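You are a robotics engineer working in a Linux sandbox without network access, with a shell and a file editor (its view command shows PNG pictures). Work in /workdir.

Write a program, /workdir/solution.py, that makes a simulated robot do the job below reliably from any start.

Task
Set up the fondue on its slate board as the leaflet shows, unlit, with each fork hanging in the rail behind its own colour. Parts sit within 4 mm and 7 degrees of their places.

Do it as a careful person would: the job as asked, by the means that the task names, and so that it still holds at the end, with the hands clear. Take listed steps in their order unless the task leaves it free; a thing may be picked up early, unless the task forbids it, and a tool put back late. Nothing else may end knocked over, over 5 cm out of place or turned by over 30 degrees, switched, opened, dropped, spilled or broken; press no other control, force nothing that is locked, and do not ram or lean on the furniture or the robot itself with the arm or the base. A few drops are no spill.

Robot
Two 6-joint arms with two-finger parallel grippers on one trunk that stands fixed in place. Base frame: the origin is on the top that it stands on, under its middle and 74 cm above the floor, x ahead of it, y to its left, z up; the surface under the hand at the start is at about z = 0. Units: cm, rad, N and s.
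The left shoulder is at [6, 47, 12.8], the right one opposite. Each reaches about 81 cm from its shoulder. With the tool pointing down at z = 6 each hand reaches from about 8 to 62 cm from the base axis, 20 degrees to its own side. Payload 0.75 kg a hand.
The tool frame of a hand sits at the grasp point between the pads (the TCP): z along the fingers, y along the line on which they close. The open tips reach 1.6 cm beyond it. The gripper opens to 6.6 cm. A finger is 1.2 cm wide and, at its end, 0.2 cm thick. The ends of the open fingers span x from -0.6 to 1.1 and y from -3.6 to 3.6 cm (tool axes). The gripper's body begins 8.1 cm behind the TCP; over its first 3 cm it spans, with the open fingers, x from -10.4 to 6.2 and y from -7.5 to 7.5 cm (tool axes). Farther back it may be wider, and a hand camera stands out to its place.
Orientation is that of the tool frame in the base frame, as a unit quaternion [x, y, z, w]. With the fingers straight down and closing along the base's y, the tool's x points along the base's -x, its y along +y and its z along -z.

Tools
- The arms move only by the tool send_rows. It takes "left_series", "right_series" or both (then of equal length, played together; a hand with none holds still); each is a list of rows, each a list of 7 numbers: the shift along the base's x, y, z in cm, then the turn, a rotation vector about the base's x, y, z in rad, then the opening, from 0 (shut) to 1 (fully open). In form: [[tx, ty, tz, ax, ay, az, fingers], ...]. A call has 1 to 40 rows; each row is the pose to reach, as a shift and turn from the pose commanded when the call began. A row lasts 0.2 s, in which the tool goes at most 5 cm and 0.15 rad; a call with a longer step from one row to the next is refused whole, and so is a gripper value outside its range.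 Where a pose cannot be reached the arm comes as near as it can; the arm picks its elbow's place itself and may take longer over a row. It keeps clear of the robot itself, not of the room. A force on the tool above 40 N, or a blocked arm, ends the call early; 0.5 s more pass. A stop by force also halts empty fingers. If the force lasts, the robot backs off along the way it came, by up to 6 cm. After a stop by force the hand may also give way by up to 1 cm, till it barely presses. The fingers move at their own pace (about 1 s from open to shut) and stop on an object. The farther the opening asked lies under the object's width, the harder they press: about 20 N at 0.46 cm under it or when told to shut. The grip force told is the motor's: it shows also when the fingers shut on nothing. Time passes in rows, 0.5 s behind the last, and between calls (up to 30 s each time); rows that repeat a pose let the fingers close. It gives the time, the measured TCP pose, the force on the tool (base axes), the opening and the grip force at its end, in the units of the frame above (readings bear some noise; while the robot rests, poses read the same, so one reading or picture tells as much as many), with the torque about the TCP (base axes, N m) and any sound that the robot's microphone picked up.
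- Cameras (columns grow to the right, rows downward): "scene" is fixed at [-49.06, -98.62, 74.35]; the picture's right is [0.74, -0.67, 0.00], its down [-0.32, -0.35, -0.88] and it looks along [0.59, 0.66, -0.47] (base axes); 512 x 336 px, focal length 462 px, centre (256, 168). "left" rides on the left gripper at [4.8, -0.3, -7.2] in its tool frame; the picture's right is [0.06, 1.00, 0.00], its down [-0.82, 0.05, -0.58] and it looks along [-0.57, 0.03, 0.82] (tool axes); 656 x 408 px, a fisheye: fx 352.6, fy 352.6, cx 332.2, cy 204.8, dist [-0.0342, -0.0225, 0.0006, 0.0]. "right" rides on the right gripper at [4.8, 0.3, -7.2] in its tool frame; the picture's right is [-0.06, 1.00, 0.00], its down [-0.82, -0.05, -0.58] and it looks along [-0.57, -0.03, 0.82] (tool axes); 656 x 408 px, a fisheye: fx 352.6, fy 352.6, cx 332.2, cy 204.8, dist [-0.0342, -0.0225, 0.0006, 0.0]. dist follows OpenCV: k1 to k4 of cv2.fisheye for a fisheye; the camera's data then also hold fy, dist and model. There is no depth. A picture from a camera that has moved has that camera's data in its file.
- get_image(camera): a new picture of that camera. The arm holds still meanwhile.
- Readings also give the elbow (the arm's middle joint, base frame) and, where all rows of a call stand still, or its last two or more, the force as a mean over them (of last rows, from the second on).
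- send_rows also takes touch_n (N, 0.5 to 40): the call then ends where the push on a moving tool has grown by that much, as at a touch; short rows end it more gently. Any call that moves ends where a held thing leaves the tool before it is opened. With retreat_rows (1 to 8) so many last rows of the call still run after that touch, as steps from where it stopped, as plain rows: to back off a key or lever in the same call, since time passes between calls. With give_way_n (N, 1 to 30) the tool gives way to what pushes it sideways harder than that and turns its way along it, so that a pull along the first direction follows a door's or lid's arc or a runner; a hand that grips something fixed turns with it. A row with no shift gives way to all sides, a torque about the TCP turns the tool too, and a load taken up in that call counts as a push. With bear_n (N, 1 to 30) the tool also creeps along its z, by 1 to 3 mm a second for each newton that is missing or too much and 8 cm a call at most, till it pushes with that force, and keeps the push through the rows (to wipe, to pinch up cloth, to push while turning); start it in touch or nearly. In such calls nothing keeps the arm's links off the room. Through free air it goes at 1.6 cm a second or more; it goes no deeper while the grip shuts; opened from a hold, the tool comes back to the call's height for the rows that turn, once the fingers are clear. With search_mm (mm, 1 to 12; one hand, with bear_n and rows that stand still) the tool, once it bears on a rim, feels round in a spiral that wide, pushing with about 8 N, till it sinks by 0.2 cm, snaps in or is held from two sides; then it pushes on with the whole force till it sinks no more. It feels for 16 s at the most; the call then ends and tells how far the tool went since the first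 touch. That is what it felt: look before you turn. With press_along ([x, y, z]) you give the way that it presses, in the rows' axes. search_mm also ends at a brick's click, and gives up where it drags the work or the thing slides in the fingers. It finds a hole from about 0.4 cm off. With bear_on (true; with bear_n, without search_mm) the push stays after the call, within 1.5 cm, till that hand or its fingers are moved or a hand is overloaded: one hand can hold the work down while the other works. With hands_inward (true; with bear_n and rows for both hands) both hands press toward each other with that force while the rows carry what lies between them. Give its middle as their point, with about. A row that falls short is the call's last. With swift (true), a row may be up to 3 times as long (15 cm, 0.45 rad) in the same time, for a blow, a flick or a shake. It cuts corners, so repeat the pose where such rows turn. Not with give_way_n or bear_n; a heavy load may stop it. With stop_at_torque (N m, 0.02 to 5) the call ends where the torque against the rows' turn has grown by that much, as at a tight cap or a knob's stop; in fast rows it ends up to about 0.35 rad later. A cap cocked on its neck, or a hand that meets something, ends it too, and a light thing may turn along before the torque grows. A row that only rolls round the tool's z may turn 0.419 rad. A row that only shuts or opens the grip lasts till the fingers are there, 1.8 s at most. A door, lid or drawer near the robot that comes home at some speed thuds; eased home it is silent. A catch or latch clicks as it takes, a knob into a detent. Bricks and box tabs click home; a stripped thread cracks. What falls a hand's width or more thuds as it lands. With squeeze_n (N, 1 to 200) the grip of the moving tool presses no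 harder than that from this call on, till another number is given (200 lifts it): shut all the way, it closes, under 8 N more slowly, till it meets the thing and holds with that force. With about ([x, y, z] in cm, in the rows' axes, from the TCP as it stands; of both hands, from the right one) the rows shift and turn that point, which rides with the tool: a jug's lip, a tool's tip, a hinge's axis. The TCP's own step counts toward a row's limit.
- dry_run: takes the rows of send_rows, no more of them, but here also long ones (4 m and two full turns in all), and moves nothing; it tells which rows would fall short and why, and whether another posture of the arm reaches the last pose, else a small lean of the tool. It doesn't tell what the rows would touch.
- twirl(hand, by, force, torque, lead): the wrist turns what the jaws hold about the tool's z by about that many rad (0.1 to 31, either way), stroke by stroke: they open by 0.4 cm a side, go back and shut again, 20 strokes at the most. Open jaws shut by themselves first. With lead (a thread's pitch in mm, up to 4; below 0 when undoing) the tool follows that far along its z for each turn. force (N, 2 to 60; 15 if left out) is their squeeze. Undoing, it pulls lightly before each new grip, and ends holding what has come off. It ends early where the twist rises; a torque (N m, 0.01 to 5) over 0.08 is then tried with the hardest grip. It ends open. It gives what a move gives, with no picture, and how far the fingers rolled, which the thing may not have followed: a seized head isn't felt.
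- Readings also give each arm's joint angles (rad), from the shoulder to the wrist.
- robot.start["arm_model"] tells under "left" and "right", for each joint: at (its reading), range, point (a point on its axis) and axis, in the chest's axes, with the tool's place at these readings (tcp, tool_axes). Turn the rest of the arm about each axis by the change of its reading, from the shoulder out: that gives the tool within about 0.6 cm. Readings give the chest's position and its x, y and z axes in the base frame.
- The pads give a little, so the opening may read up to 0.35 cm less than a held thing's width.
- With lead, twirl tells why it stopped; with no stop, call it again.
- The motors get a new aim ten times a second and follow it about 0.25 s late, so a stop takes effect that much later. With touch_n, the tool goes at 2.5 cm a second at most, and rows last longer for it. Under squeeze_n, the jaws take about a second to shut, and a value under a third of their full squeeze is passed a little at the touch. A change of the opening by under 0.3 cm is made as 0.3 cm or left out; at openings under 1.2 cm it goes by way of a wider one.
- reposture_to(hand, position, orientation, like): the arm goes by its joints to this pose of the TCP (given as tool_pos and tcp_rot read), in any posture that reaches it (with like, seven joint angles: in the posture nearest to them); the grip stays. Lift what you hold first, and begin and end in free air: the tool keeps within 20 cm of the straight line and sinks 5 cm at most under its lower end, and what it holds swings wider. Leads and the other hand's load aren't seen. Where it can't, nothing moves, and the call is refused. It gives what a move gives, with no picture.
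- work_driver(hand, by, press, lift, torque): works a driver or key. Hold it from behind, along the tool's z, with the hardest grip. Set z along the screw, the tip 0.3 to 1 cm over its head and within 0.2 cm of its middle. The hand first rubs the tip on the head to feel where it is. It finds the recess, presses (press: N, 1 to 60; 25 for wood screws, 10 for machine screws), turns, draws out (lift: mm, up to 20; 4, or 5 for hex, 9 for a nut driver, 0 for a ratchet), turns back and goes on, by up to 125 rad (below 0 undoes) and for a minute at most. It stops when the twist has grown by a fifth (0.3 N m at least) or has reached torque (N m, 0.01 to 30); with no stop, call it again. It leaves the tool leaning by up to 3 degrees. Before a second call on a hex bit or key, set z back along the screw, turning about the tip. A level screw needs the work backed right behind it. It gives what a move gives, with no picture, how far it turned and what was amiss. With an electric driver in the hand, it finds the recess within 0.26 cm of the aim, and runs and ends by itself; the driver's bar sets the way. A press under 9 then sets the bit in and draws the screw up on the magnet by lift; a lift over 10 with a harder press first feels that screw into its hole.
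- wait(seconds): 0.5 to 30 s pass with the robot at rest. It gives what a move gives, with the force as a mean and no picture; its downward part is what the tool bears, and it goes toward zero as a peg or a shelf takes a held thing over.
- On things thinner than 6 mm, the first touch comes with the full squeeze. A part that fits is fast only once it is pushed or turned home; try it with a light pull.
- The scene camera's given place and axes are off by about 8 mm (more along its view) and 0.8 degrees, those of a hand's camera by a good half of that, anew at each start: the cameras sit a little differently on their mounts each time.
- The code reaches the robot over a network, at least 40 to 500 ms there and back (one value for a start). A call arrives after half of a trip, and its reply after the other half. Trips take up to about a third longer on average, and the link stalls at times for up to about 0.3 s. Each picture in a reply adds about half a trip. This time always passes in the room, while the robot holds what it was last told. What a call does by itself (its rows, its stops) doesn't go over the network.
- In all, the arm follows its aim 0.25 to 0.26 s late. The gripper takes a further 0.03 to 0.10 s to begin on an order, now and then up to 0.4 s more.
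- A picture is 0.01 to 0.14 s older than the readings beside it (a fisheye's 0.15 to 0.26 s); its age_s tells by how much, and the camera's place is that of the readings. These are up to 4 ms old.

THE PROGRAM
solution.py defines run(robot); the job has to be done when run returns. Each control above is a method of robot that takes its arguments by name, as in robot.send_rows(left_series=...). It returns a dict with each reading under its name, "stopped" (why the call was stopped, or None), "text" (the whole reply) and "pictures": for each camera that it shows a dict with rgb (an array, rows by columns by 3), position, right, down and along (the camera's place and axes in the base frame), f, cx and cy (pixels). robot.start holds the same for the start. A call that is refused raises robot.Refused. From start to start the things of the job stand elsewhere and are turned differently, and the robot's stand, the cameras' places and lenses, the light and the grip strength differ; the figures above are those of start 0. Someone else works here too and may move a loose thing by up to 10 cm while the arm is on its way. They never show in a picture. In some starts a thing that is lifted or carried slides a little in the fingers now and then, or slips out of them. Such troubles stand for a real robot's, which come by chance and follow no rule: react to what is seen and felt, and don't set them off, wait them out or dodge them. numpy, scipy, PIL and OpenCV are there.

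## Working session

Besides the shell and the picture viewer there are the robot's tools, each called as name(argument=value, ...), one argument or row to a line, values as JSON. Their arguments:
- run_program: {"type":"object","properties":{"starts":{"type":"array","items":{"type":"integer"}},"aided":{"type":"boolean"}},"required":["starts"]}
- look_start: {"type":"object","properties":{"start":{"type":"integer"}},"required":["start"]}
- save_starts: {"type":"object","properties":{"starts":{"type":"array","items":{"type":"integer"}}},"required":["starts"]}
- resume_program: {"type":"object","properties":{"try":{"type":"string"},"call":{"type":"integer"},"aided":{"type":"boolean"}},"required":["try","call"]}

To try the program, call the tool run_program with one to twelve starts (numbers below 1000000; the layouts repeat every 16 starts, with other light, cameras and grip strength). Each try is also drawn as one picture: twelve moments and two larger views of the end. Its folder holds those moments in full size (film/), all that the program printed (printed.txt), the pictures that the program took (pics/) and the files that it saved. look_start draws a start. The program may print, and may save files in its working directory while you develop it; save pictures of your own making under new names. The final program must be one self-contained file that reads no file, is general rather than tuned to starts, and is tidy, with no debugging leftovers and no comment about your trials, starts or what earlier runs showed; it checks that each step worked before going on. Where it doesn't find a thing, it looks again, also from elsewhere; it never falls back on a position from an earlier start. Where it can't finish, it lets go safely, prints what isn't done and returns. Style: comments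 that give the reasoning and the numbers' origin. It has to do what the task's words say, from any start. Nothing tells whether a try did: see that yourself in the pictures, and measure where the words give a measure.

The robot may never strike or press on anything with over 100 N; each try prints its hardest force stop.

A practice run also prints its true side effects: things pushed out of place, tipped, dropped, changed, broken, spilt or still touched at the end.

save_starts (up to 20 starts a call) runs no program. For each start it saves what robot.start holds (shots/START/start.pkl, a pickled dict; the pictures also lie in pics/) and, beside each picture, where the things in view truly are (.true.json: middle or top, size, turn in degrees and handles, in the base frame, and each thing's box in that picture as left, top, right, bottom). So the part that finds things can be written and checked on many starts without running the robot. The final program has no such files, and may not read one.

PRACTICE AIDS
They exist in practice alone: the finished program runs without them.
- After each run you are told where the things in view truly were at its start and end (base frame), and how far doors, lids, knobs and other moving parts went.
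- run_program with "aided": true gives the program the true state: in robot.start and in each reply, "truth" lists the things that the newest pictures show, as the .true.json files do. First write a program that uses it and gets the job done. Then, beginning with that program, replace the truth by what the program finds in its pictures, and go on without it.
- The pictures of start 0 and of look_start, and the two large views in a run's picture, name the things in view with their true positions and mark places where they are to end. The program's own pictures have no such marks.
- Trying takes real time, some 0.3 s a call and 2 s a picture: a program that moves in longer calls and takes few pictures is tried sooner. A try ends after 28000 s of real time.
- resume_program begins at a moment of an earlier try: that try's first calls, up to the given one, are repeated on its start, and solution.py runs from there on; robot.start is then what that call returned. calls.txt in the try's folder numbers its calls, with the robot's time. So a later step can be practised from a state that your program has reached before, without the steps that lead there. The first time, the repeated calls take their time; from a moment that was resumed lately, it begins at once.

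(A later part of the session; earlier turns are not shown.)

```bash
cd /workdir; cat src/40_arm.py src/50_bench.py
```

```text
# ---------------------------------------------------------------------------------------------
# An arm: its calibration, its bulk, and how it is moved
# ---------------------------------------------------------------------------------------------

FULL_OPENING = 6.6
ROW_SHIFT, ROW_TURN = 4.0, 0.13  # per row; send_rows allows 5 cm and 0.15 rad
BLOCKED_LAG = 1.9                # twice as much as friction holds a sinking hand back
ROWS_PER_CALL = 20               # keeps a call's whole turn under half a circle
TRAVEL_REACH = 58.3              # shoulder to wrist; a long move may overshoot by 2 cm, and must not stretch the arm

# The hand as balls in the tool's frame (a finger's y counts from its gripping face), from the
# task's figures and side views of the gripper: slide, camera, motor, bracket and wrist.
FINGER_BALLS = np.array([(0.1, 0.2, 1.3, 0.27), (0.7, 0.2, 1.3, 0.27), (0.0, 0.4, 0.5, 0.5), (0.75, 0.4, 0.5, 0.5),
                         (-0.1, 0.7, -0.8, 0.8), (0.8, 0.7, -0.8, 0.8), (0.3, 1.1, -2.6, 1.5), (0.3, 2.2, -5.2, 2.5)])
PALM_BALLS = np.array([(0.3, -5.2, -8.8, 2.7), (0.3, -1.8, -8.8, 2.7), (0.3, 1.8, -8.8, 2.7), (0.3, 5.2, -8.8, 2.7),
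                       (5.0, 0, -7.9, 1.7), (-1.5, 0, -12, 3.6), (1.0, 0, -16, 3.8), (0, 0, -20, 3.8),
                       (-5.5, 0, -12.5, 2.5), (-8.6, 0, -11.5, 3.0)])
FOREARM_BALLS = 5


def hand_balls(opening):
    finger = FINGER_BALLS + (0, opening / 2, 0, 0)
    return np.vstack([finger, finger * (1, -1, 1, 1), PALM_BALLS])


def rows_needed(poses):
    """The steps from each pose to the next, and the number of rows up to each pose."""
    steps = to_step(inv(poses[:-1]) @ poses[1:])
    rows = np.maximum(np.linalg.norm(steps[:, 3:], axis=1) / ROW_SHIFT, np.linalg.norm(steps[:, :3], axis=1) / ROW_TURN)
    return steps, np.r_[0, np.cumsum(rows + 1e-9)]


class Arm:
    # What is calibrated, with its expected size: six joint zeros (the wrist's make up the "2 to 6
    # degrees"), the shoulder's place, and the camera's turn and shift on its mount.
    ERROR_SIZES = np.array([0.025, 0.01, 0.01, 0.07, 0.05, 0.05, 0.7, 0.7, 0.2] + [0.006] * 3 + [0.6] * 3)

    def __init__(self, robot, side):
        start = robot.start
        self.robot, self.side, self.other = robot, side, None
        shoulder = np.add(start["arm_model"][side]["point"][1], start["chest position"])
        self.as_read = Chain(shoulder, 1 if side == "right" else -1, np.zeros(6))
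        self.load, self.hold = None, None  # the thing in the hand, and its pose in the tool's frame
        self.held_width = 0.0             # the opening when it was gripped
        self.at_part = False              # whether its fingers stand round a part that it does not hold
        self.read(start)
        self.command, self.grip = self.reading, 1.0
        self.slack = np.zeros(6)  # how far each joint is reckoned to stick behind its command
        picture, camera = start["pictures"][side], np.eye(4)
        camera[:3] = np.stack([picture[key] for key in ("right", "down", "along", "position")], 1)
        self.given_mount = to_pose(to_step(inv(self.reading) @ camera))
        self.set_errors(np.zeros(15))
        self.parked = self.as_read.joints(shift(*shoulder + (20, 0, 17)) @ aimed(0.0, 0.0))  # high, at its own side

    def set_errors(self, errors):
        self.errors = errors
        self.chain = Chain(self.as_read.shoulder + errors[6:9], self.as_read.sense, errors[:6])
        self.mount = self.given_mount @ to_pose(errors[9:])

    def read(self, reply):
        self.reading = shift(*reply[self.side + "_tool_pos"])
        self.reading[:3, :3] = Rotation.from_quat(reply[self.side + "_tcp_rot"]).as_matrix()
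        self.q = self.as_read.joints(self.reading)  # finer than the joints' own 1.5 mrad steps
        self.overstretched = reply[self.side + "_joint angles"][3] < ELBOW_CRANK + 0.05
        self.opening = reply[self.side + "_grip_width"]
        if self.load:
            self.load.pose = self.tool @ self.hold

    @property
    def tool(self):
        """Where the tool truly is."""
        return self.chain.tool(self.q)

    @property
    def aim(self):
        """Where it has been sent, the joints' sticking allowed for."""
        return self.chain.tool(self.as_read.joints(self.command) - self.slack)

    @property
    def friction(self):
        """How far a joint's command has to lead before it moves: three quarters of what slow moves
        show, so that making up for it never overshoots. The shoulder's grows with its load."""
        reach = np.linalg.norm((point(self.reading, (0, 0, -HAND)) - self.as_read.shoulder)[:2])
        return np.array([0.0018, 0.002 + 0.00018 * reach, 0.005, 0.0015, 0.002, 0.0005])

    @property
    def lag(self):
        """How far the tool stands above its aim. Friction makes up to 1 cm of it, the rest is a push."""
        return self.reading[2, 3] - self.command[2, 3]

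    def camera(self, q):
        return self.chain.tool(q) @ self.mount

    def bearing(self, place):
        return np.arctan2(place[1] - self.chain.shoulder[1], place[0] - self.chain.shoulder[0])

    def balls(self, q, opening=None, loaded=True):
        """The bulk of forearm, hand and load."""
        _, wrist, tool = self.chain.frames(q)
        sets = [carry(wrist, np.array([(0, 0, -6.0 * (i + 1), 3.6) for i in range(FOREARM_BALLS)])),
                carry(tool, hand_balls(self.opening if opening is None else opening))]
        if loaded and self.load:
            sets.append(carry(tool @ self.hold, self.load.balls))
        return np.concatenate(sets, -2)

    def upper_balls(self, q):
        return carry(self.chain.frames(q)[0], np.array([(-2, 0, -d, 4.5) for d in (6, 13, 20, 27)]))

    def send(self, commands):
        """Play commanded poses, one a row."""
        for i in range(0, len(commands), ROWS_PER_CALL):
            batch = np.array(commands[i:i + ROWS_PER_CALL])
            rows = np.c_[batch[:, :3, 3] - self.command[:3, 3], to_step(batch @ inv(self.command))[:, :3],
                         np.full(len(batch), self.grip)]
            try:
                reply = self.robot.send_rows(**{self.side + "_series": rows.tolist()})
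            except self.robot.Refused as refusal:
                raise Trouble(f"a move was refused: {refusal}")
            self.read(reply)
            self.other.read(reply)
            for step in np.diff(self.as_read.joints(np.concatenate([self.command[None], batch])), axis=0):
                self.slack = np.clip(self.slack + step, -self.friction, self.friction)
            self.command = batch[-1]
            lag = to_step(inv(self.reading) @ self.command)
            # Friction and the pot's weight explain up to 4 cm and 0.1 rad of lag; more is a push.
            stopped = (reply["stopped"] or "short" in reply["text"]
                       or np.linalg.norm(lag[3:]) > 5.5 or np.linalg.norm(lag[:3]) > 0.2)
            if stopped:
                self.command = self.reading
            if self.load and self.opening < 0.4 * self.held_width:
                part, self.load = self.load, None
                part.lost, part.fallen = True, True
                raise Trouble(f"the {part.name} has slipped out")
            if stopped:
                raise Trouble(f"the {self.side} arm was stopped")

    def play(self, poses, pace):
        """Go through finely spaced commands, easing in and out."""
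        poses = np.concatenate([self.command[None], poses])
        steps, rows = rows_needed(poses)
        count = int(np.ceil(rows[-1] / pace))
        speeds = np.r_[0.35, 0.7, np.ones(count - 2), 0.7, 0.35] if count > 1 else np.ones(1)
        where = np.interp(np.cumsum(speeds) / speeds.sum() * rows[-1], rows, np.arange(len(rows)))
        index = np.minimum(where.astype(int), len(steps) - 1)
        self.send(poses[index] @ to_pose(steps[index] * (where - index)[:, None]))

    def drawn_in(self, poses):
        wrists = point(poses, (0, 0, -HAND)) - self.as_read.shoulder
        excess = np.maximum(np.linalg.norm(wrists, axis=-1, keepdims=True) - TRAVEL_REACH, 0)
        return shift(*(-excess * unit(wrists)).T) @ poses

    def follow(self, path, pace=1.0):
        """Travel through free air along a path of joint readings. The robot takes each call's rows
        about 1.5 % amiss, so after each call the command is reckoned anew from the reading."""
        poses = self.drawn_in(self.as_read.tool(path))
        calls = np.ceil(rows_needed(poses)[1][-1] / pace / (ROWS_PER_CALL - 4))
        for piece in np.array_split(poses[1:], min(calls, len(poses) - 1)):
            self.play(piece, pace)
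            self.command = self.as_read.tool(self.q + self.slack)

    def bend_elbow(self):
        """An elbow that has snapped through straight only comes back by its joints."""
        goal = self.drawn_in(self.reading)
        try:
            self.read(self.robot.reposture_to(hand=self.side, position=goal[:3, 3].tolist(),
                                              orientation=Rotation.from_matrix(goal[:3, :3]).as_quat().tolist(),
                                              like=np.insert(self.as_read.joints(goal), 2, 0.0).tolist()))
        except self.robot.Refused as refusal:
            raise Trouble(f"a move was refused: {refusal}")
        self.command = self.reading

    def straight(self, start, end):
        """Joint readings along the straight way between two true poses."""
        step = to_step(inv(start) @ end)
        count = 2 + int(max(np.linalg.norm(step[3:]), np.linalg.norm(step[:3]) * 20))
        return self.chain.joints(start @ to_pose(np.linspace(0, 1, count)[:, None] * step))

    def steer(self, aim):
        """Go to a new aim on a straight line; joints that have to turn back get their lead at once."""
        path = self.straight(self.aim, aim)
        if joint_room(path[-1]) < min(-0.12, joint_room(path[0])) or np.abs(np.diff(path, axis=0)).max() > 1:
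            raise Trouble(f"the {self.side} arm is at the end of its reach")
        way = path[-1] - path[0]
        lead = self.slack + np.minimum(abs(way) / 0.003, 1) * (np.sign(way) * self.friction - self.slack)
        self.play(self.as_read.tool(path[1:] + lead), pace=0.5)

    def nudge(self, offset):
        self.steer(shift(*offset) @ self.aim)

    def miss(self, goal, frame):
        """The turn and shift (world axes) that would bring a frame riding on the tool to its goal."""
        now = self.tool @ frame
        return to_step(goal @ inv(now))[:3], goal[:3, 3] - now[:3, 3]

    def correct(self, frame, twist, offset):
        """Add a turn about that frame's origin and a shift to the aim."""
        pivot = (self.aim @ frame)[:3, 3]
        self.steer(to_pose([*twist, *pivot + offset]) @ shift(*-pivot) @ self.aim)

    def settle(self, goal, frame=np.eye(4), across=0.06, height=0.2, angle=0.015, tries=12):
        """Bring a frame on the tool to its goal. The joints stick up to 1 cm short of their aim, so
        what is missing is added to the aim until the readings agree. Returns whether they do."""
        for _ in range(tries):
            twist, offset = self.miss(goal, frame)
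            turned, level = np.linalg.norm(twist) < angle, abs(offset[2]) < height
            if turned and level and np.linalg.norm(offset[:2]) < across:
                return True
            if self.lag > BLOCKED_LAG and offset[2] < 0:
                break
            self.correct(frame, twist * (0.0 if turned else 0.7), offset * (0.85, 0.85, 0.3 if level else 0.85))
        return False

    def glide(self, start, goal, steps, frame=np.eye(4)):
        """Go along a line in steps, each of which also makes up for the error of the one before."""
        for waypoint in np.linspace(start, goal, steps + 1)[1:]:
            twist, offset = self.miss(waypoint, frame)
            if self.lag > BLOCKED_LAG and offset[2] < 0:
                raise Trouble(f"the {self.side} hand has come down on something")
            self.correct(frame, 0.6 * twist, offset)

    def set_opening(self, width):
        """The fingers need about a second for their whole way, and may begin 0.5 s late."""
        self.grip = float(np.clip(width / FULL_OPENING, 0, 1))
        self.send([self.command] * (2 + int(abs(width - self.opening) * 0.7)))

    def picture(self):
        self.send([self.command])  # a picture is up to 0.26 s old, so the arm has to rest first
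        return View(self.robot.get_image(camera=self.side)["pictures"][self.side], self)


# ---------------------------------------------------------------------------------------------
# The bench: what stands where, and how a hand gets about without touching it
# ---------------------------------------------------------------------------------------------

TABLE = Solid((-200, -200, -9), (200, 200, 0))
ROBOT_SOLIDS = [tube(4.8, 0, 90),  # the trunk, and each arm's foot plate and column
                *(tube(radius, 0, top, x=6, y=y) for radius, top in ((10.8, 1.2), (6.5, 9)) for y in (47, -47))]
TRAVEL_MARGIN = 3.0  # on the move the tool trails and sags by up to 2 cm
DETOURS = ((0, 0), (5, 0), (10, 0), (16, 4), (3, 10), (12, 12), (22, 12))  # up, and back toward the shoulder


class Bench:
    def __init__(self, robot):
        self.arms = left, right = Arm(robot, "left"), Arm(robot, "right")
        left.other, right.other = right, left
        self.board = Thing("board", board_shape, BOARD_SOLIDS, level=RAIL_TOP)
        self.rest = Thing("fork rest", rest_shape, level=0.5, period=PI, patches=("wood", grid(span(8.4, 4.2), (-2, 2), [0.6])),
                          solids=[Solid((-12.2, -6.2, 0), (12.2, 6.2, 0.6)),
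                                  *(Solid((-12.2, y - 0.5, 0), (12.2, y + 0.5, 1.3)) for y in (-5.2, 5.2))])
        self.leaflet = Thing("leaflet", leaflet_shape, [Solid((-21, -1, -15), (21, 30, 0), pose=LEAFLET_FACE)], level=0.5,
                             patches=("steel", apply(LEAFLET_FACE, grid((-18, -3, 2, 18), (3, 7), [0]))))
        self.leaflet.headings = span(0.7, 0.02) - PI / 2  # it faces the reader
        self.parts = the_parts()
        self.things = [self.board, self.rest, self.leaflet, *self.parts]
        # Until the table has been surveyed: the rail's height everywhere, and a leaflet anywhere beyond x = 42.
        self.unexplored = [Solid((-9, -99, 0), (99, 99, RAIL_TOP)),
                           Solid((0, -99, 0), (40, 99, 30), pose=shift(x=42) @ turn("y", PI / 6))]

    def standing(self):
        return [thing for thing in self.things if thing.pose is not None and not thing.fallen]

    def solids(self, without=()):
        things = [t for t in self.standing() if t not in without]
        return [TABLE, *ROBOT_SOLIDS, *self.unexplored] + [solid.at(t.pose) for t in things for solid in t.solids]

    def put(self, thing, pose):
        """Note where a thing has been found. What is on the board moves with it."""
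        if thing is self.board:
            for part in self.parts:
                if part.pose is not None and not self.holder(part) and (abs(point(inv(thing.pose), part.pose[:3, 3])[:2]) < (14.5, 10)).all():
                    part.pose = pose @ inv(thing.pose) @ part.pose
        thing.pose, thing.lost, thing.fallen, thing.vain_searches = pose, False, False, 0

    def could_rest(self, thing, pose):
        """Whether a part would neither float there nor be sunk in something."""
        if not isinstance(thing, Part) or any(np.allclose(pose, self.board.pose @ niche) for niche in thing.niches):
            return True
        cores = carry(pose, thing.balls * (1, 1, 1, 0))
        return 0.3 < gap(cores, self.solids([thing])) < gap(carry(thing.lyings[0], thing.balls * (1, 1, 1, 0)), [TABLE]) + 0.9

    def holder(self, part):
        return next((arm for arm in self.arms if arm.load is part), None)

    def exposed(self, thing, pose):
        """A thing's shape less the samples that other things hide, found by probing along the sight lines."""
        solids = [solid.at(t.pose) for t in self.standing() for solid in t.solids
                  if t is not thing and np.linalg.norm((t.pose - pose)[:2, 3]) < 25]
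        ranges = np.geomspace(0.5, 14, 24)[:, None]

        def shape(eye):
            outline = thing.shape_at(pose)(eye)
            places = apply(pose, outline[:, :3])
            rays = np.c_[unit(point(pose, eye) - places), np.full(len(places), 0.05)]
            return outline[gap(np.pad(places, ((0, 0), (0, 1)))[:, None] + rays[:, None] * ranges, solids) > 0]
        return shape

    def clearance(self, arm, q):
        """The free space round an arm and its load, for each of a stack of postures."""
        balls, upper = arm.balls(q), arm.upper_balls(q)
        other = np.vstack([arm.other.balls(arm.other.q), arm.other.upper_balls(arm.other.q)])
        return np.minimum.reduce([gap(balls, self.solids([arm.load])),
                                  gap_between(np.concatenate([balls, upper], -2), other),
                                  gap_between(balls[..., FOREARM_BALLS:, :], upper)])

    def backed_off(self, arm, q, up, back):
        tool = arm.chain.tool(q)
        bearing = arm.bearing(point(tool, (0, 0, -HAND)))
        there = shift(-back * np.cos(bearing), -back * np.sin(bearing), up) @ tool
        return np.clip(arm.chain.joints(there), JOINT_LOW, JOINT_HIGH)

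    def path_through(self, arm, stops):
        """Joint readings through the stops, about 1.5 cm apart."""
        legs = [np.linspace(a, b, 2 + int(effort(a, b) / 1.5))[1:] for a, b in zip(stops, stops[1:])]
        path = np.vstack([stops[0], *legs])
        if arm.load and arm.load.keep_level:
            tools = arm.chain.tool(path)
            wanted = np.einsum("nij,nj->ni", tools[:, :3, :3], unit(np.linspace(*tools[[0, -1], 2, :3], len(path))))
            wrists = tools @ shift(z=-HAND)
            for _ in range(2):
                righting = Rotation.from_rotvec(np.cross(wanted, UP))
                wrists[:, :3, :3], wanted = righting.as_matrix() @ wrists[:, :3, :3], righting.apply(wanted)
            level = arm.chain.joints(wrists @ shift(z=HAND))
            path = np.clip(path + wrap(level - path), np.minimum(JOINT_LOW, path), np.maximum(JOINT_HIGH, path))
        return path

    def route(self, arm, goal):
        """The shortest way, straight or by backed-off postures, that keeps the margin; else one found by chance.
        Near its ends a way only has to gain room steadily."""
        ends = [[self.backed_off(arm, q, *detour) for detour in DETOURS] for q in (arm.q, goal)]
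        ways = [(arm.q, a, b, goal) for a, b in itertools.product(*ends)]
        ways += [(arm.q, a, arm.parked, b, goal) for a, b in itertools.product(ends[0][::2], ends[1][::2])]
        ways.sort(key=lambda stops: sum(map(effort, stops, stops[1:])))
        by_chance = ((arm.q, *(self.backed_off(arm, q, *CHANCE.uniform(0, (22, reach))) for q, reach in
                               ((arm.q, 12), (CHANCE.uniform(0, 1, 6) * (goal - arm.q) + arm.q, 28), (goal, 12))), goal)
                     for _ in range(100))
        best, best_lack = None, TRAVEL_MARGIN / 2
        for stops in itertools.chain(ways, by_chance):
            path = self.path_through(arm, stops)
            room = self.clearance(arm, path)
            gone = np.r_[0, np.cumsum(effort(path[:-1], path[1:]))]
            need = np.minimum(np.minimum(room[0] + 0.15 * gone, room[-1] + 0.15 * (gone[-1] - gone)), TRAVEL_MARGIN)
            lack = ((need - room) * TRAVEL_MARGIN / np.maximum(need, 1.0)).max()
            if lack < 0.4:
                return path
            if lack < best_lack:
                best, best_lack = path, lack
        return best

    def travel(self, arm, goal):
        path = self.route(arm, goal)
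        if path is None:
            raise Trouble(f"the {arm.side} arm finds no free way")
        arm.follow(path, pace=0.7 if arm.load else 1.0)

    def park(self, arm):
        if effort(arm.q, arm.parked) > 8:
            self.travel(arm, arm.parked)

    def viewpoints(self, arm, target, distances, elevations, offs, asides=(0.0,), margin=TRAVEL_MARGIN):
        """Free postures from which the camera looks at a point. The offs are the angles between
        the sight line and the tool's z: the picture spans 0.03 to 1.2 rad, and from 0.45 rad on
        the fingers hide its sides. The asides put the point left or right of the picture's middle."""
        azimuth, distance, elevation, off, aside, roll = grid(BEARINGS, distances, elevations, offs, asides, span(0.7, 0.7)).T
        q = arm.chain.joints(shift(*target) @ aimed(azimuth, PI / 2 - elevation) @ turn("z", roll) @ shift(z=-distance)
                             @ turn("x", aside) @ turn("y", off) @ shift(*-arm.mount[:3, 3]))
        q = q[joint_room(q) > 0]
        return q[self.clearance(arm, q) > margin]
```

```bash
cd /workdir; cat src/60_calibration.py src/65_eyes.py
```

```text
# ---------------------------------------------------------------------------------------------
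# Calibration on the board
# ---------------------------------------------------------------------------------------------

BOARD_VIEWS = 8  # for each arm; with them its 15 errors are known well enough for about 2 mm
Sighting = collections.namedtuple("Sighting", "view camera_on_board weights")


def weighted(fit):
    """A matrix that turns a fitted pose's error into standard deviations. No fit counts as better
    than 0.1 degrees and 0.3 mm, which is as well as the arm's model holds."""
    covariance = inv(fit.information + 1e-3 * np.eye(6)) + np.diag([0.0017] * 3 + [0.03] * 3) ** 2
    return np.linalg.cholesky(inv(covariance)).T


def find_rail(view):
    """The board's pose as it appears in a picture. The rail's row of colours is unlike anything else."""
    for guess in spot(rail_shape, np.eye(4), RAIL_TOP, np.arange(0, 2 * PI, 0.05), flat_slopes([view], RAIL_TOP)):
        fit = Fit(rail_shape, guess, [view], (0.1, 0.1, 0.1, 3, 3, 3))
        if fit.count > 110 and fit.match > 0.7:
            return fit.pose
    return None


class Calibration:
    """Finds the arms' errors and the board's place that best explain all sightings of the board.
    The fingers' place in the pictures ties each camera to its tool."""

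    def __init__(self, bench):
        self.bench, self.sightings, self.fingers, self.cost = bench, [], {}, 0.0
        self.jumps = []  # the sightings just before which someone has moved the board
        # The unknowns: both arms' errors, the board's x, y and heading, and their change at each jump.
        self.values = np.r_[np.zeros(30), bench.board.pose[:2, 3], heading(bench.board.pose)]

    def views(self, arm):
        return [s.view for s in self.sightings if s.view.arm is arm]

    def add(self, view):
        """Look for the board near where it should appear, then in the whole picture."""
        doubt = 0.16 if len(self.views(view.arm)) < 3 else 0.05
        turns = grid(span(doubt, 0.011), span(doubt, 0.011), span(doubt, 0.04))
        poses = view.pose @ to_pose(np.c_[turns, 0 * turns]) @ inv(view.pose) @ self.bench.board.pose
        for near in (True, False):
            guess = best_of(board_shape, poses, [view]) if near else find_rail(view)
            fit = guess is not None and Fit(board_shape, guess, [view], (0.1, 0.1, 0.1, 3, 3, 3))
            if fit and fit.count > 100 and fit.match > 0.6:
                self.sightings.append(Sighting(view, inv(fit.pose) @ view.pose, weighted(fit)))
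                self.solve()
                return
        note('calib view rejected')  #DEV

    def add_fingers(self, arm):
        views = self.views(arm)
        view = views[-1].of_tool(np.mean([view.rgb for view in views], 0))
        shape = fingers_shape(view.opening)
        guess = best_of(shape, shift(*grid(span(1.2, 0.1), span(1.2, 0.1), span(1.2, 0.3)).T), [view])
        self.fingers[arm] = inv(view.pose) @ Fit(shape, guess, [view], (1e-4,) * 3 + (0.5,) * 3).pose
        self.solve()

    def misfit(self, values, jumps):
        """Puts these values to use, and returns what they leave unexplained, in standard deviations."""
        moved = np.arange(len(self.sightings))[:, None] >= [0, *jumps]
        x, y, angle = (moved @ values[30:].reshape(-1, 3)).T
        boards, rows = shift(x, y) @ turn("z", angle), []
        self.bench.board.pose = boards[-1]
        for arm, errors in zip(self.bench.arms, values[:30].reshape(2, -1)):
            arm.set_errors(errors)
            rows.append(errors / Arm.ERROR_SIZES)
            own = [(s.view.q, *s[1:], board) for s, board in zip(self.sightings, boards) if s.view.arm is arm]
            if own:
                q, camera_on_board, weights, board = map(np.array, zip(*own))
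                rows.append(np.einsum("nij,nj->ni", weights, to_step(camera_on_board @ inv(arm.camera(q)) @ board)).ravel())
            if arm in self.fingers:
                rows.append((arm.mount @ self.fingers[arm])[:3, 3] / 0.02)
        return np.concatenate(rows)

    def adjusted(self, jumps):
        values = np.pad(self.values, (0, 3 * (len(jumps) - len(self.jumps))))
        sizes = np.r_[Arm.ERROR_SIZES, Arm.ERROR_SIZES, np.tile((1, 1, 0.05), 1 + len(jumps))]
        for loss in ("linear", "soft_l1"):
            result = least_squares(self.misfit, values, x_scale=sizes, loss=loss, f_scale=2.0, ftol=1e-3, args=(jumps,))
            values = result.x
        return result.cost + 15 * len(jumps), jumps, values  # a jump has to explain far more than chance would

    def solve(self):
        """A sighting's six figures add about 3 to the cost. If one adds much more, the board may have been moved."""
        trials = [self.adjusted(self.jumps)]
        if trials[0][0] > self.cost + 15:
            trials += [self.adjusted([*self.jumps, i]) for i in range(1, len(self.sightings)) if i not in self.jumps]
        self.cost, self.jumps, self.values = min(trials, key=lambda trial: trial[0])
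        return np.sqrt(np.mean(self.misfit(self.values, self.jumps) ** 2))

    def tour(self, arm, count):
        """Look at the board from postures that differ from each other as much as possible."""
        bench, visited = self.bench, [arm.q] + [view.q for view in self.views(arm)]
        bench.park(arm.other)
        for _ in range(2 * count):
            known = len(self.views(arm))
            if known >= count:
                return
            q = bench.viewpoints(arm, point(bench.board.pose, (0, 2, 5)), (25, 32), np.radians([35, 50, 65, 80]),
                                 (0.35, 0.65), margin=6.0 if known < 3 else 4.0)
            q = q[point(inv(bench.board.pose) @ arm.camera(q), (0, 0, 0))[:, 1] < 16]  # not from far behind the rail
            if not len(q):
                break
            apart = np.linalg.norm((q[:, None] - np.array(visited)) * (1.5, 2, 1.5, 1, 1.5, 0.5), axis=-1).min(1)
            visited.append(q[np.argmax(apart)])
            path = bench.route(arm, visited[-1])
            if path is not None:
                arm.follow(path)
                self.add(arm.picture())
        raise Trouble(f"the {arm.side} camera did not see the board often enough")


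# ---------------------------------------------------------------------------------------------
# Finding things
# ---------------------------------------------------------------------------------------------

# High views for the left arm (the right one mirrors them): the TCP's x, y, z and the tool's azimuth.
# The camera looks outward from under the hand, so together they cover the table from the shoulders on.
BOARD_LOOKOUTS = ((30, 10, 30, -0.2), (36, 26, 32, -0.9), (20, 10, 32, 0.0), (34, 40, 33, 0.0))
TABLE_LOOKOUTS = ((17, 13, 31, -1.2), (12, 31, 31, -1.3), (29, 29, 34, -0.7), (36, 44, 34, -0.3), (19, 37, 31, -0.6), (21, 48, 31, 0.1))


class Eyes:
    def __init__(self, bench):
        self.bench = bench

    def look_out(self, arm, lookout):
        x, y, z, azimuth = np.multiply(lookout, (1, -arm.chain.sense, 1, -arm.chain.sense))
        self.bench.park(arm.other)
        arm.grip = 1.0
        self.bench.travel(arm, np.clip(arm.chain.joints(shift(x, y, z) @ aimed(azimuth, 0.0)), JOINT_LOW, JOINT_HIGH))
        return arm.picture()

    def find_board(self):
        for lookout, arm in itertools.product(BOARD_LOOKOUTS, self.bench.arms):
            view = self.look_out(arm, lookout)
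            pose = find_rail(view)
            if pose is not None:
                self.bench.board.pose = shift(*point(pose, (0, 0, 6))[:2]) @ turn("z", heading(pose))
                return view
        raise Trouble("the board is nowhere in sight")

    def calibrate(self):
        """One arm looks before and after the other, so that a move of the board between them shows."""
        view = self.find_board()
        calibration = Calibration(self.bench)
        calibration.add(view)
        for arm, count in ((view.arm, BOARD_VIEWS - 2), (view.arm.other, BOARD_VIEWS), (view.arm, BOARD_VIEWS)):
            calibration.tour(arm, count)
        for arm in self.bench.arms:
            calibration.add_fingers(arm)
        if calibration.solve() > 2.5:
            raise Trouble("the pictures of the board do not agree")
        self.bench.board.lost = False

    def paint_share(self, thing, pose, views):
        """The share of a thing's patches that are nearer in tint to its own paint than to any other."""
        if not thing.patches:
            return 1.0
        paint, places = thing.patches
        found = [view.colours(apply(pose, places)[None]) for view in views]
        tints = tint(np.vstack([colours[seen] for colours, seen in found]))
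        if not len(tints):
            return 0.0
        # Gloss and shade change a paint's saturation more than its hue, so strong tints are levelled.
        levelled = lambda t: t / (np.linalg.norm(t, axis=-1, keepdims=True) + 0.15)
        own = levelled(tint(PAINT[paint]))
        names = COLOURS if isinstance(thing, Fork) and pose[2, 3] > RAIL_TOP else PAINT  # only forks stand on the rail
        rivals = [r for r in levelled(tint(np.array([PAINT[name] for name in names]))) if np.linalg.norm(r - own) > 0.28]
        apart = np.linalg.norm(levelled(tints)[:, None] - np.array([own, *rivals]), axis=-1)
        return np.mean(apart.argmin(1) == 0)

    def fit_near(self, thing, views, guess, reach, twist, rise=0.02, tip=0.005, turning=0.1):
        """Fit a resting thing within that distance and turn of a guess; rise and tip are the doubts
        about its height and its lean. The fit's credit (0 to 1) says how sure it is."""
        shape, steps = self.bench.exposed(thing, guess), span(reach, max(0.1, reach / 10))
        stacks = [shift(*grid(steps, steps).T) @ swivelled(guess, a) for a in span(twist if thing.period else 0, 0.05)]
        start = np.concatenate(stacks)[np.argmax([scores(shape, poses, views) for poses in stacks])]
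        fit = Fit(shape, start, views, (tip, tip, turning if thing.period else 1e-4, 0.5, 0.5, rise))
        fit.credit = fit.match * min(self.paint_share(thing, fit.pose, views) / 0.6, 1) * min(fit.count / 40, 1)
        return fit

    def search(self, thing, views, flats):
        """Look for a thing in its niches, then anywhere in these pictures. Returns whether it was found."""
        best, board = None, self.bench.board.pose
        for lying in [None, *thing.lyings]:
            if lying is None:
                guesses = [board @ niche for niche in thing.niches
                           if thing.pose is not None and np.linalg.norm((board @ niche - thing.pose)[:2, 3]) < 3]
            else:
                level = round(thing.level + lying[2, 3], 2)
                if level not in flats:
                    flats[level] = flat_slopes(views, level)
                guesses = spot(thing.shape, lying, level, thing.headings, flats[level], 8)
            for fit in itertools.islice(self.try_out(thing, guesses, views), 3):
                best = fit if best is None or fit.credit > best.credit else best
            if best and best.credit > 0.8:
                break
        if best: shown('search ' + thing.name, thing, best, best.views, quiet=best.credit > thing.least_credit + 0.1 and len(_LOG['views']) < 40 or best.credit < thing.least_credit - 0.15)  #DEV
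        if best and best.credit > thing.least_credit:
            self.bench.put(thing, best.pose)
        return not thing.lost

    def try_out(self, thing, guesses, views):
        """Fit each guess that is possible and has the right colour to the two pictures that show it best."""
        for guess in guesses:
            edges = apply(guess, thing.shape(point(inv(guess), (0, 0, 500)))[:, :3])
            merit = [view.sees(edges).mean() / np.linalg.norm(view.eye - edges.mean(0)) for view in views]
            near = [views[i] for i in np.argsort(merit)[::-1][:2]]
            if self.paint_share(thing, guess, near) < 0.3 or not self.bench.could_rest(thing, guess):
                continue
            if thing.period and 1 < thing.level < RAIL_TOP:  # handle, legs and lugs lie off the level that was searched
                turns = [swivelled(guess, a) for a in np.arange(0, thing.period, 0.06)]
                guess = max(turns, key=lambda pose: scores(thing.shape, pose[None], near)[0])
            fit = self.fit_near(thing, near, guess, 5.0 if thing is self.bench.leaflet else 0.4, 0.05)
            fit.views = near  #DEV
            yield fit

    def survey(self):
        """Look for the things that are lost: closely where they were last, then over the whole table,
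        then again from elsewhere. What three such searches do not find is given up."""
        views, arms = [], [arm for arm in self.bench.arms if not arm.load]
        lost = [thing for thing in self.bench.things if thing.lost and thing.vain_searches < 3]
        for lookouts in ((), TABLE_LOOKOUTS, BOARD_LOOKOUTS):
            if lost:
                views += [self.look_out(arm, lookout) for arm in arms for lookout in lookouts]
            for thing in lost:
                if thing.pose is not None and not lookouts:
                    views += self.look_round(arms, thing.pose[:3, 3] * (1, 1, not thing.fallen) + 2 * UP)
            flats = {}
            lost = [thing for thing in lost if not (views and self.search(thing, views, flats))]
        for thing in lost:
            thing.vain_searches += 1

    def look_round(self, arms, place):
        """Two pictures of a place from above, by the nearer arm if it can."""
        views = []
        for arm in sorted(2 * list(arms), key=lambda arm: np.linalg.norm(arm.chain.shoulder - place)):
            if len(views) < 2:
                self.bench.park(arm.other)
                views += self.look_at(arm, [place], 27, 1.05, 0.4, earlier=views)
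        return views

    def confirm(self, part, view):
        """Measure a part from close by before it is gripped: someone may have moved it."""
        if isinstance(part, Fork) and lean(part.pose) < 0.5:
            fit = self.fit_near(part, [view], part.pose, 0.3, 0.0, rise=0.1, tip=0.02, turning=0.01)
        else:
            fit = self.fit_near(part, [view], part.pose, 1.0, 0.1, rise=0.05)
        shown('confirm', part, fit, [view])  #DEV
        if fit.credit < 0.5:
            part.lost = True
            raise Trouble(f"the {part.name} is not where it was")
        part.pose = fit.pose

    def register(self, views, landmark=None):
        """Correct the pictures' poses by the board in them (or by a seated part), which takes out the
        calibration's last millimetres. Returns those that show enough of it."""
        board, good = self.bench.board, []
        thing, pose = (landmark, board.pose @ landmark.seat) if landmark else (board, board.pose)
        fits = [Fit(self.bench.exposed(thing, pose), pose, [view], (0.005,) * 3 + (0.2,) * 3) for view in views]
        for view, fit in zip(views, fits):
            if fit.count < 60 or fit.match < 0.6 or np.linalg.norm((fit.pose - pose)[:3, 3]) > 0.5: shown('register', thing, fit, [view])  #DEV
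            if fit.count >= 50 and fit.match > 0.45 and np.linalg.norm((fit.pose - pose)[:2, 3]) < 0.7:
                view.place(pose @ inv(fit.pose) @ view.pose)
                good.append(view)
        if not good and any(fit.count >= 50 for fit in fits):
            board.lost = True
            raise Trouble(f"the {thing.name} is not where it was")
        return good

    def look_at(self, arm, targets, distance, elevation, off, keep_clear=None, earlier=()):
        """Take a picture of some points (aiming at the first) with as nearly that distance, elevation
        and place in the picture as can be had, and from another side than the earlier pictures."""
        bench = self.bench
        arm.grip, arm.opening = 1.0, FULL_OPENING
        q = bench.viewpoints(arm, targets[0], distance * np.array([1, 1.25, 1.6, 2.0]), elevation + span(0.3, 0.3),
                             (off, off + 0.25), span(0.35, 0.35))
        if keep_clear is not None:
            q = q[gap_between(arm.balls(q), keep_clear) > TRAVEL_MARGIN]
        cameras = arm.camera(q)
        eyes = cameras[:, :3, 3]
        sight = unit(eyes - targets[0])
        cost = np.linalg.norm(eyes - targets[0], axis=1) / distance
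        for view in earlier:  # the error of a crossing grows as its sight lines close up
            cost /= np.maximum(abs(unit(sight[:, :2]) @ unit(np.cross(UP, view.eye - targets[0]))[:2]), 0.15)
        cost += (abs(np.arcsin(sight[:, 2]) - elevation) + 0.5 * abs(dot(sight, cameras[:, :3, 0]))
                 + 0.05 / (joint_room(q) + 0.1) + effort(q, arm.q) / 300)
        solids, other = bench.solids([arm.other.load]), arm.other.balls(arm.other.q, loaded=False)
        for target in targets:
            probes = np.pad(target + (eyes - target)[:, None] * np.linspace(0.1, 0.9, 16)[:, None], ((0, 0), (0, 0), (0, 1)))
            cost += 3 / len(targets) * (np.minimum(gap(probes, solids), gap_between(probes, other)) < 0.3)
        for i in np.argsort(cost)[:20:4]:
            path = bench.route(arm, q[i])
            if path is not None:
                arm.follow(path)
                return [arm.picture()]
        return []

    def measure_hold(self, arm, views):
        """Find how the load sits in the hand. The pads fix it along their closing line (the tool's y),
        but it may have slid across that line or swung about it."""
        part = arm.load
        if not views:
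            raise Trouble(f"there is no clear view of the {part.name}")
        shape, fits = self.bench.exposed(part, part.pose), []
        grip = inv(arm.hold)
        pinch = shift(*point(grip, PINCH)) @ turn("z", np.arctan2(-grip[0, 1], grip[1, 1]))  # in the part's frame
        for swing, slide in ((0.06, 0.2), (0.4, 1.0)):
            steps = grid(span(swing / 3, 0.03), span(swing, 0.02), [0], span(slide, 0.2), [0], span(slide / 2, 0.2))
            start = best_of(shape, part.pose @ pinch @ to_pose(steps) @ inv(pinch), views)
            if isinstance(part, Fork):
                start = best_of(shape, start @ shift(z=span(2.0, 0.1)), views)
            fits.append(Fit(shape, start, views, (0.05, 0.05, part.heading_doubt, 0.3, 0.3, 0.3)))
            if fits[-1].match > 0.65:
                break
        fit = max(fits, key=lambda f: f.match)
        shown('hold', part, fit, views)  #DEV
        if fit.match < 0.4:
            raise Trouble(f"the {part.name} is not seen in the hand")
        part.pose, arm.hold = fit.pose, inv(arm.tool) @ fit.pose
        return fit

    def inspect(self, part, views, goal):
        """Measure a part that has been let go: it may have sunk home, or caught on its seat's rim."""
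        shape = self.bench.exposed(part, part.pose)
        start = best_of(shape, shift(z=np.linspace(0, (goal - part.pose)[2, 3], 5)) @ part.pose, views)
        fit = Fit(shape, start, views, (0.03, 0.03, part.heading_doubt, 0.2, 0.2, 0.2))
        shown('inspect', part, fit, views)  #DEV
        part.pose, part.lost = fit.pose, fit.match < 0.45
```

```bash
cd /workdir; cat src/70_planning.py src/75_hands.py src/80_job.py
```

```text
# ---------------------------------------------------------------------------------------------
# Choosing the arm and the grip
# ---------------------------------------------------------------------------------------------

NEAR, FAR = 3.5, 7.5  # a hand stops this far short of its grip: tips just over the part, and all of it in view
HOVER = 3.5           # a load is carried this high over what it has to clear
EASY = 6.0            # the cost of a move that leaves joints and hand ample room
Move = collections.namedtuple("Move", "cost arm grip goal roll", defaults=(None, None, None, 0.0))


def hand_costs(bench, arm, part, tools, depth, own_solids=()):
    """The cost of taking or leaving a part that sits that deep, for each of a stack of tool poses.
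    It grows as joints near their limits and as the hand nears other things."""
    stops = [tools, tools @ shift(z=-NEAR), tools @ shift(z=-FAR),
             shift(z=(depth + HOVER) / 2) @ tools, shift(z=depth + HOVER) @ tools]
    q = arm.chain.joints(np.stack(stops, 1))
    room = joint_room(q).min(1)
    usable = np.flatnonzero((room > 0) & (np.ptp(q, axis=1).max(1) < 1.5))
    costs = np.full(len(tools), np.inf)
    if len(usable):
        balls, others = arm.balls(q[usable], part.opening, loaded=False), bench.solids([part])
        slim = balls[0, 0, :, 3] < 1  # the fingers' ends, which have to go close to things
        tips, bulk = balls[:, :, slim], balls[:, :, ~slim]
        tips = np.minimum(gap(tips, others).min(1), gap(tips[:, :3], own_solids).min(1))
        bulk = np.minimum(gap(bulk, others).min(1), gap(bulk[:, :3], own_solids).min(1) + 1.5)
        cost = 0.25 / (room[usable] + 0.08) + 2 / np.clip(bulk, 0.6, 3) ** 2
        costs[usable] = np.where((tips > -0.25) & (bulk > 0.6), cost, np.inf)
    return costs


class Site:
    """A place where a part is or may be left, with each arm's costs by bearing (rows) and grip (columns).
    After failures chance is mixed into them, so that the same move is not tried over and over."""

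    def __init__(self, bench, part, pose):
        self.part, self.pose, self.costs = part, pose, {}
        tools = (pose @ turn("z", BEARINGS)[:, None] @ part.grips).reshape(-1, 4, 4)
        for arm in bench.arms:
            costs = hand_costs(bench, arm, part, tools, depth_at(bench, part, pose), [s.at(pose) for s in part.solids])
            costs += CHANCE.uniform(0, max(part.failures - 1, 0), len(costs))
            self.costs[arm] = costs.reshape(len(BEARINGS), -1) + part.grip_costs / 2

    def move_to(self, there, turns, turned=0):
        """The cheapest move to another site. The part starts turned by so many of the BEARINGS,
        and may end turned by any of turns."""
        part, best = self.part, Move(np.inf)
        for (arm, costs), k in itertools.product(self.costs.items(), turns):
            total = (np.roll(costs, -turned, 0) + np.roll(there.costs[arm], -k, 0))[::part.grip_step]
            b, g = np.unravel_index(total.argmin(), total.shape)
            if total[b, g] < best.cost:
                best = Move(total[b, g], arm, turn("z", BEARINGS[b * part.grip_step]) @ part.grips[g], there.pose @ turn("z", BEARINGS[k]))
        return best


def depth_at(bench, part, pose):
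    """How far a part has to rise from there to come free."""
    x, y, z = point(inv(bench.board.pose), pose[:3, 3])
    sunk = z > RAIL_TOP - 1 if isinstance(part, Fork) else np.hypot(x, y - BURNER_Y) < 2
    return part.depth if sunk else 0.0


def free_spots(bench, part, lying=np.eye(4)):
    """Places on the table with room for a part however it is turned: where it is, or where both arms reach."""
    places = grid(np.arange(14, 44, 3.0), span(39, 3.0))
    spots = shift(*np.vstack([part.pose[:2, 3], places[np.argsort(np.hypot(*(places - (22, 0)).T))]]).T)
    spun = np.vstack(carry(turn("z", BEARINGS[::3]) @ lying, part.balls))
    return spots[gap(carry(spots, spun), bench.solids([part])[1:]) > 1.5][:4]


def stopovers(bench, part):
    """Where a part can be left for a change of grip or of hands: a fork in any free hole of the
    rail, anything else on the table."""
    if not isinstance(part, Fork):
        return list(free_spots(bench, part))
    holes = [bench.board.pose @ niche for niche in part.niches]
    return [pose for pose in holes if gap(carry(pose, part.balls[-3:]), bench.solids([part])) > 1]


def plan(bench, part):
    """The next move for a part: straight to its seat where one grip serves both ends, else to a
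    stopover. Where the rail is in the way, a fork is taken with the hand rolled about it."""
    home = Site(bench, part, bench.board.pose @ part.seat)
    best, betweens = Move(np.inf), None
    for roll in (0.0, 0.2, -0.2, 0.32, -0.32) if lean(part.pose) > 1 else (0.0,):
        here = Site(bench, part, part.pose @ turn("z", roll))
        moves = [here.move_to(home, part.alike)]
        if moves[0].cost > EASY:
            betweens = betweens or [Site(bench, part, pose) for pose in stopovers(bench, part)]
            for between, k in itertools.product(betweens, range(len(BEARINGS))):
                first = here.move_to(between, [k])
                moves.append(first._replace(cost=first.cost + between.move_to(home, part.alike, k).cost + 1))
        best = min(best, *(m._replace(cost=m.cost + 8 * abs(roll), roll=roll) for m in moves), key=lambda m: m.cost)
        if best.cost < EASY:
            break
    if best.arm is None:
        raise Trouble(f"neither hand can take the {part.name} to its place")
    return best


def destination(bench, arm, seat_too):
    """Where the load can be left as it now sits in the hand: in its seat, at a stopover, or else lying on the table."""
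    part, turns = arm.load, turn("z", BEARINGS)
    choices = [bench.board.pose @ part.seat @ turns[part.alike]] if seat_too else []
    choices += [pose @ turns for pose in stopovers(bench, part) if not np.allclose(pose, bench.board.pose @ part.seat)]
    if isinstance(part, Fork):
        lyings = (turns[:, None] @ part.lyings[0] @ turns[::part.grip_step]).reshape(-1, 4, 4)
        choices += [spot @ lyings for spot in free_spots(bench, part, part.lyings[0])]
    for poses in choices:
        costs = hand_costs(bench, arm, part, poses @ inv(arm.hold), depth_at(bench, part, poses[0]))
        if costs.min() < np.inf:
            return poses[costs.argmin()]
    raise Trouble(f"there is nowhere to leave the {part.name}")


# ---------------------------------------------------------------------------------------------
# Taking a part and putting it down
# ---------------------------------------------------------------------------------------------

PUSH = 0.7  # cm of extra lag, some 5 N on these soft arms, tell that the load bears on something


class Hands:
    def __init__(self, bench, eyes):
        self.bench, self.eyes = bench, eyes

    def pick(self, part, move):
        bench, arm, planned = self.bench, move.arm, part.pose
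        grip = turn("z", move.roll) @ move.grip
        bench.park(arm.other)
        arm.set_opening(part.opening)
        bench.travel(arm, arm.chain.joints(planned @ grip @ shift(z=-FAR)))
        for distance in (FAR, NEAR):
            arm.settle(part.pose @ grip @ shift(z=-distance), across=0.03 * distance, height=0.08 * distance, angle=0.03, tries=5)
            self.eyes.confirm(part, arm.picture())
            change = to_step(inv(planned) @ part.pose)
            if np.linalg.norm(change[3:]) > 1.5 or np.linalg.norm(change[:3]) > 0.2:
                raise Trouble(f"the {part.name} has been moved")
        tool, arm.at_part = part.pose @ grip, True
        arm.glide(tool @ shift(z=-NEAR), tool, 4)
        arm.settle(tool, across=0.12, height=0.12, angle=0.03, tries=4)
        note('  at grip', *arm.miss(tool, np.eye(4)), arm.lag)  #DEV
        arm.set_opening(0.0)
        note('  closed', arm.opening, *arm.miss(tool, np.eye(4)))  #DEV
        if not -0.45 < arm.opening - part.width < 0.5:
            raise Trouble(f"the fingers have not closed on the {part.name}")
        arm.load, arm.held_width, arm.at_part = part, arm.opening, False
        arm.hold = inv(arm.tool) @ tool @ inv(move.grip)
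        arm.hold[1, 3] -= point(arm.hold @ move.grip, PINCH)[1]
        depth = depth_at(bench, part, part.pose)
        tool = arm.tool
        if depth:
            arm.glide(tool, shift(z=depth) @ tool, 3 + int(depth / 2))
        arm.glide(shift(z=depth) @ tool, shift(z=depth + HOVER) @ tool, 3)
        note('  lifted', arm.opening, *arm.miss(shift(z=depth + HOVER) @ tool, np.eye(4)), arm.lag)  #DEV

    def watch(self, arm, goal, depth):
        """Two pictures of the load over its seat, by the other hand. The load's own hand is too
        near to see enough of it, or of the board."""
        part, eyes = arm.load, self.eyes
        bulk = np.vstack([arm.balls(arm.chain.joints(goal @ inv(arm.hold) @ shift(z=-back)), part.opening) for back in (0, NEAR)])
        if isinstance(part, Fork):
            sight = apply(goal, [(0, 0, z) for z in (2, 0.3, 6, 12)]), 17, 0.55, 0.35
        else:
            radius = np.hypot(*part.balls[0, :2])
            sight = apply(goal, [(0, 0, depth + 1), *ring_of_balls(radius, part.level + 1, 0, 6)[:, :3]]), 18 + radius, 0.75, 0.4
        views = eyes.look_at(arm.other, *sight, bulk)
        return eyes.register(views + eyes.look_at(arm.other, *sight, bulk, views), part.landmark)

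    def lower(self, arm, goal, depth):
        """Sink the load until it is home or bears on something, then take the push off again. The force
        readings drown in the joints' friction, so a touch is told by the steps that the load fails to follow."""
        part, owed = arm.load, 0.0
        free = arm.aim @ inv(arm.tool)
        for _ in range(50):
            above = part.pose[2, 3] - goal[2, 3]
            threading = 2.4 < above < depth - 1.6  # only a fork's thin shaft is in the hole
            frame = arm.hold @ shift(z=np.clip(-above, max(part.nose[2, 3], -depth), 0))
            twist, offset = arm.miss(goal, frame)
            note('    lower', above, offset[:2], twist, 'lag', arm.lag, 'owed', owed, arm.opening)  #DEV
            if owed > (2.0 if threading else PUSH) or above < (0.2 if owed else 0.03):
                break
            step = 0.9 if threading else min(0.3, above + 0.05)
            arm.correct(frame, 0.4 * twist * (owed < 0.2), (*0.5 * offset[:2], -step))
            sunk = above - (part.pose[2, 3] - goal[2, 3])
            owed = owed + step - sunk if sunk < 0.4 * step else 0.0
            if not owed:
                free = arm.aim @ inv(arm.tool)
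        if owed > 0.3:
            arm.steer(free @ arm.tool)
        return above

    def insert(self, arm, goal, depth):
        """Measure the load just over its seat and lower it; if it catches on the rim, lift it and measure anew."""
        part = arm.load
        for _ in range(8):
            arm.settle(shift(z=depth + 1.2) @ goal @ part.nose, arm.hold @ part.nose, across=0.2, height=0.4, angle=0.03, tries=5)
            before = part.pose @ part.nose
            self.eyes.measure_hold(arm, self.watch(arm, goal, depth))
            surprise = np.linalg.norm((part.pose @ part.nose - before)[:3, 3])
            if surprise > 2.0:
                raise Trouble(f"the {part.name} has shifted in the fingers")
            if surprise > 0.8:
                continue
            arm.settle(shift(z=depth + 0.35) @ goal @ part.nose, arm.hold @ part.nose, across=0.05, height=0.15, tries=8)
            above = self.lower(arm, goal, depth)
            note('  lowered', above, part.pose[2, 3] - goal[2, 3], truly(part))  #DEV
            if above < min(0.5 * depth, 1.8):
                return
            arm.other.picture()  #DEV
            arm.glide(arm.tool, shift(z=max(depth - above, 0) + 1) @ arm.tool, 1 + int(max(depth - above, 0)))
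        raise Trouble(f"the {part.name} does not go in")

    def place(self, arm, goal):
        bench, eyes, part = self.bench, self.eyes, arm.load
        depth = depth_at(bench, part, goal)
        bench.park(arm.other)
        bench.travel(arm, arm.chain.joints(shift(z=depth + HOVER) @ goal @ inv(arm.hold)))
        if depth:
            self.insert(arm, goal, depth)
        else:
            arm.settle(shift(z=1.5) @ goal, arm.hold, across=0.3, height=0.4, angle=0.03, tries=5)
            self.lower(arm, goal, depth)
        arm.load, arm.at_part = None, True
        arm.set_opening(part.opening)
        drop = part.pose[2, 3] - goal[2, 3]
        if isinstance(part, Fork) and depth and drop > 0.3:
            # It had caught on its ferrule and may have turned as it slid home; a pinch squares it again.
            arm.settle(goal, arm.hold, across=0.1, tries=4)
            arm.set_opening(0.0)
            arm.set_opening(part.opening)
        self.withdraw(arm)
        views = [a.picture() for a in bench.arms]
        eyes.inspect(part, depth and eyes.register(views, part.landmark) or views, goal)
        note('  placed', to_step(inv(goal) @ part.pose).round(2), truly(part))  #DEV

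    def give_up(self, arm):
        """With no way left to a free place, rest the load on whatever is under it and let go."""
        part = arm.load
        if part:
            try:
                self.lower(arm, shift(z=-20) @ part.pose, 0.0)
            finally:
                arm.load, arm.at_part, part.lost = None, True, True
            self.withdraw(arm)

    def withdraw(self, arm):
        """Get a hand out into the free: backward and open if it is empty, straight up with a load."""
        if arm.overstretched:
            arm.bend_elbow()
        tool, part, at_part, arm.at_part = arm.tool, arm.load, arm.at_part, False
        if part:
            rises = shift(z=np.arange(part.depth + HOVER + 1))
            room = np.minimum(gap(carry(rises @ part.pose, part.balls), self.bench.solids([part])), HOVER - 1)
            arm.glide(tool, rises[room.argmax()] @ tool, room.argmax())
        elif arm.grip == 0 and not at_part:  # its load has slipped out, and may stand just below
            arm.glide(tool, shift(z=HOVER) @ tool, 2)
            arm.set_opening(FULL_OPENING)
        elif at_part:
            if arm.grip == 0:
                arm.set_opening(arm.opening + 2.0)
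            arm.glide(tool, tool @ shift(z=-NEAR), 4)
            arm.glide(tool @ shift(z=-NEAR), tool @ shift(z=-FAR), 1)


# ---------------------------------------------------------------------------------------------
# The job
# ---------------------------------------------------------------------------------------------

class Job:
    def __init__(self, robot):
        self.bench = Bench(robot)
        self.eyes = Eyes(self.bench)
        self.hands = Hands(self.bench, self.eyes)
        self.forks = [part for part in self.bench.parts if isinstance(part, Fork)]
        self.stack = [part for part in self.bench.parts if not isinstance(part, Fork)]

    def seated(self, part):
        """The task allows 4 mm and 7 degrees; a quarter of that is kept back for the error of measuring."""
        if part.lost or self.bench.holder(part):
            return False
        error = inv(self.bench.board.pose @ part.seat) @ part.pose
        turned = abs(wrap(heading(error), part.period)) if part.period else 0.0
        return np.linalg.norm(error[:2, 3]) < 0.3 and abs(error[2, 3]) < 0.35 and max(lean(error), turned) < 0.09

    def attempt(self, step, *args):
        """Do a step and return whether it worked. If not, get the hands into the free."""
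        try:
            step(*args)
            return True
        except Trouble as trouble:
            print(f"Setback: {trouble}.")
            note('TROUBLE', trouble)  #DEV
        if step != self.hands.withdraw:
            for arm in self.bench.arms:
                self.attempt(self.hands.withdraw, arm)
        return False

    def advance(self, part):
        """One move of a part toward its seat. What will not go in as it is held is left somewhere and gripped anew."""
        bench = self.bench
        checkpoint(bench)  #DEV
        self.eyes.survey()
        for thing in (bench.board, part):
            if thing.lost:
                raise Trouble(f"the {thing.name} is nowhere in sight")
        arm = bench.holder(part)
        if arm:
            self.hands.place(arm, destination(bench, arm, seat_too=part.failures % 2 == 1))
        elif not self.seated(part):
            move = plan(bench, part)
            note('MOVE', part.name, move.arm.side, move.cost, 'tilt', 180 - np.degrees(lean(move.grip)), move.roll, (inv(bench.board.pose) @ move.goal)[:3, 3])  #DEV
            self.hands.pick(part, move)
            self.hands.place(move.arm, move.goal)

    def install(self, part):
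        for _ in range(8):
            if self.seated(part):
                break
            part.failures += not self.attempt(self.advance, part)
        arm = self.bench.holder(part)
        if arm and not self.attempt(lambda: self.hands.place(arm, destination(self.bench, arm, seat_too=False))):
            self.attempt(self.hands.give_up, arm)
        return self.seated(part)

    def prepare(self):
        for step in (self.eyes.calibrate, self.eyes.survey):
            if not any(self.attempt(step) for _ in range(3)):
                return False
        self.bench.unexplored = []
        return True

    def set_up(self):
        """The forks go in from the far end of the rail on, so that none is in the way of the next.
        Each part of the stack needs the one below."""
        right_shoulder = self.bench.arms[1].chain.shoulder
        self.forks.sort(key=lambda fork: -np.linalg.norm(point(self.bench.board.pose, fork.seat[:3, 3]) - right_shoulder))
        for fork in 2 * self.forks:
            self.install(fork)
        all(self.install(part) for part in self.stack)

    def finish(self):
        for arm in 2 * self.bench.arms:
            self.attempt(self.bench.park, arm)
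        missing = [part.name for part in self.bench.parts if not self.seated(part)]
        print("Not in place: " + ", ".join(missing) + "." if missing else "The fondue is set up.")


def run(robot):
    job = Job(robot)
    if job.prepare():
        job.set_up()
    job.finish()
```

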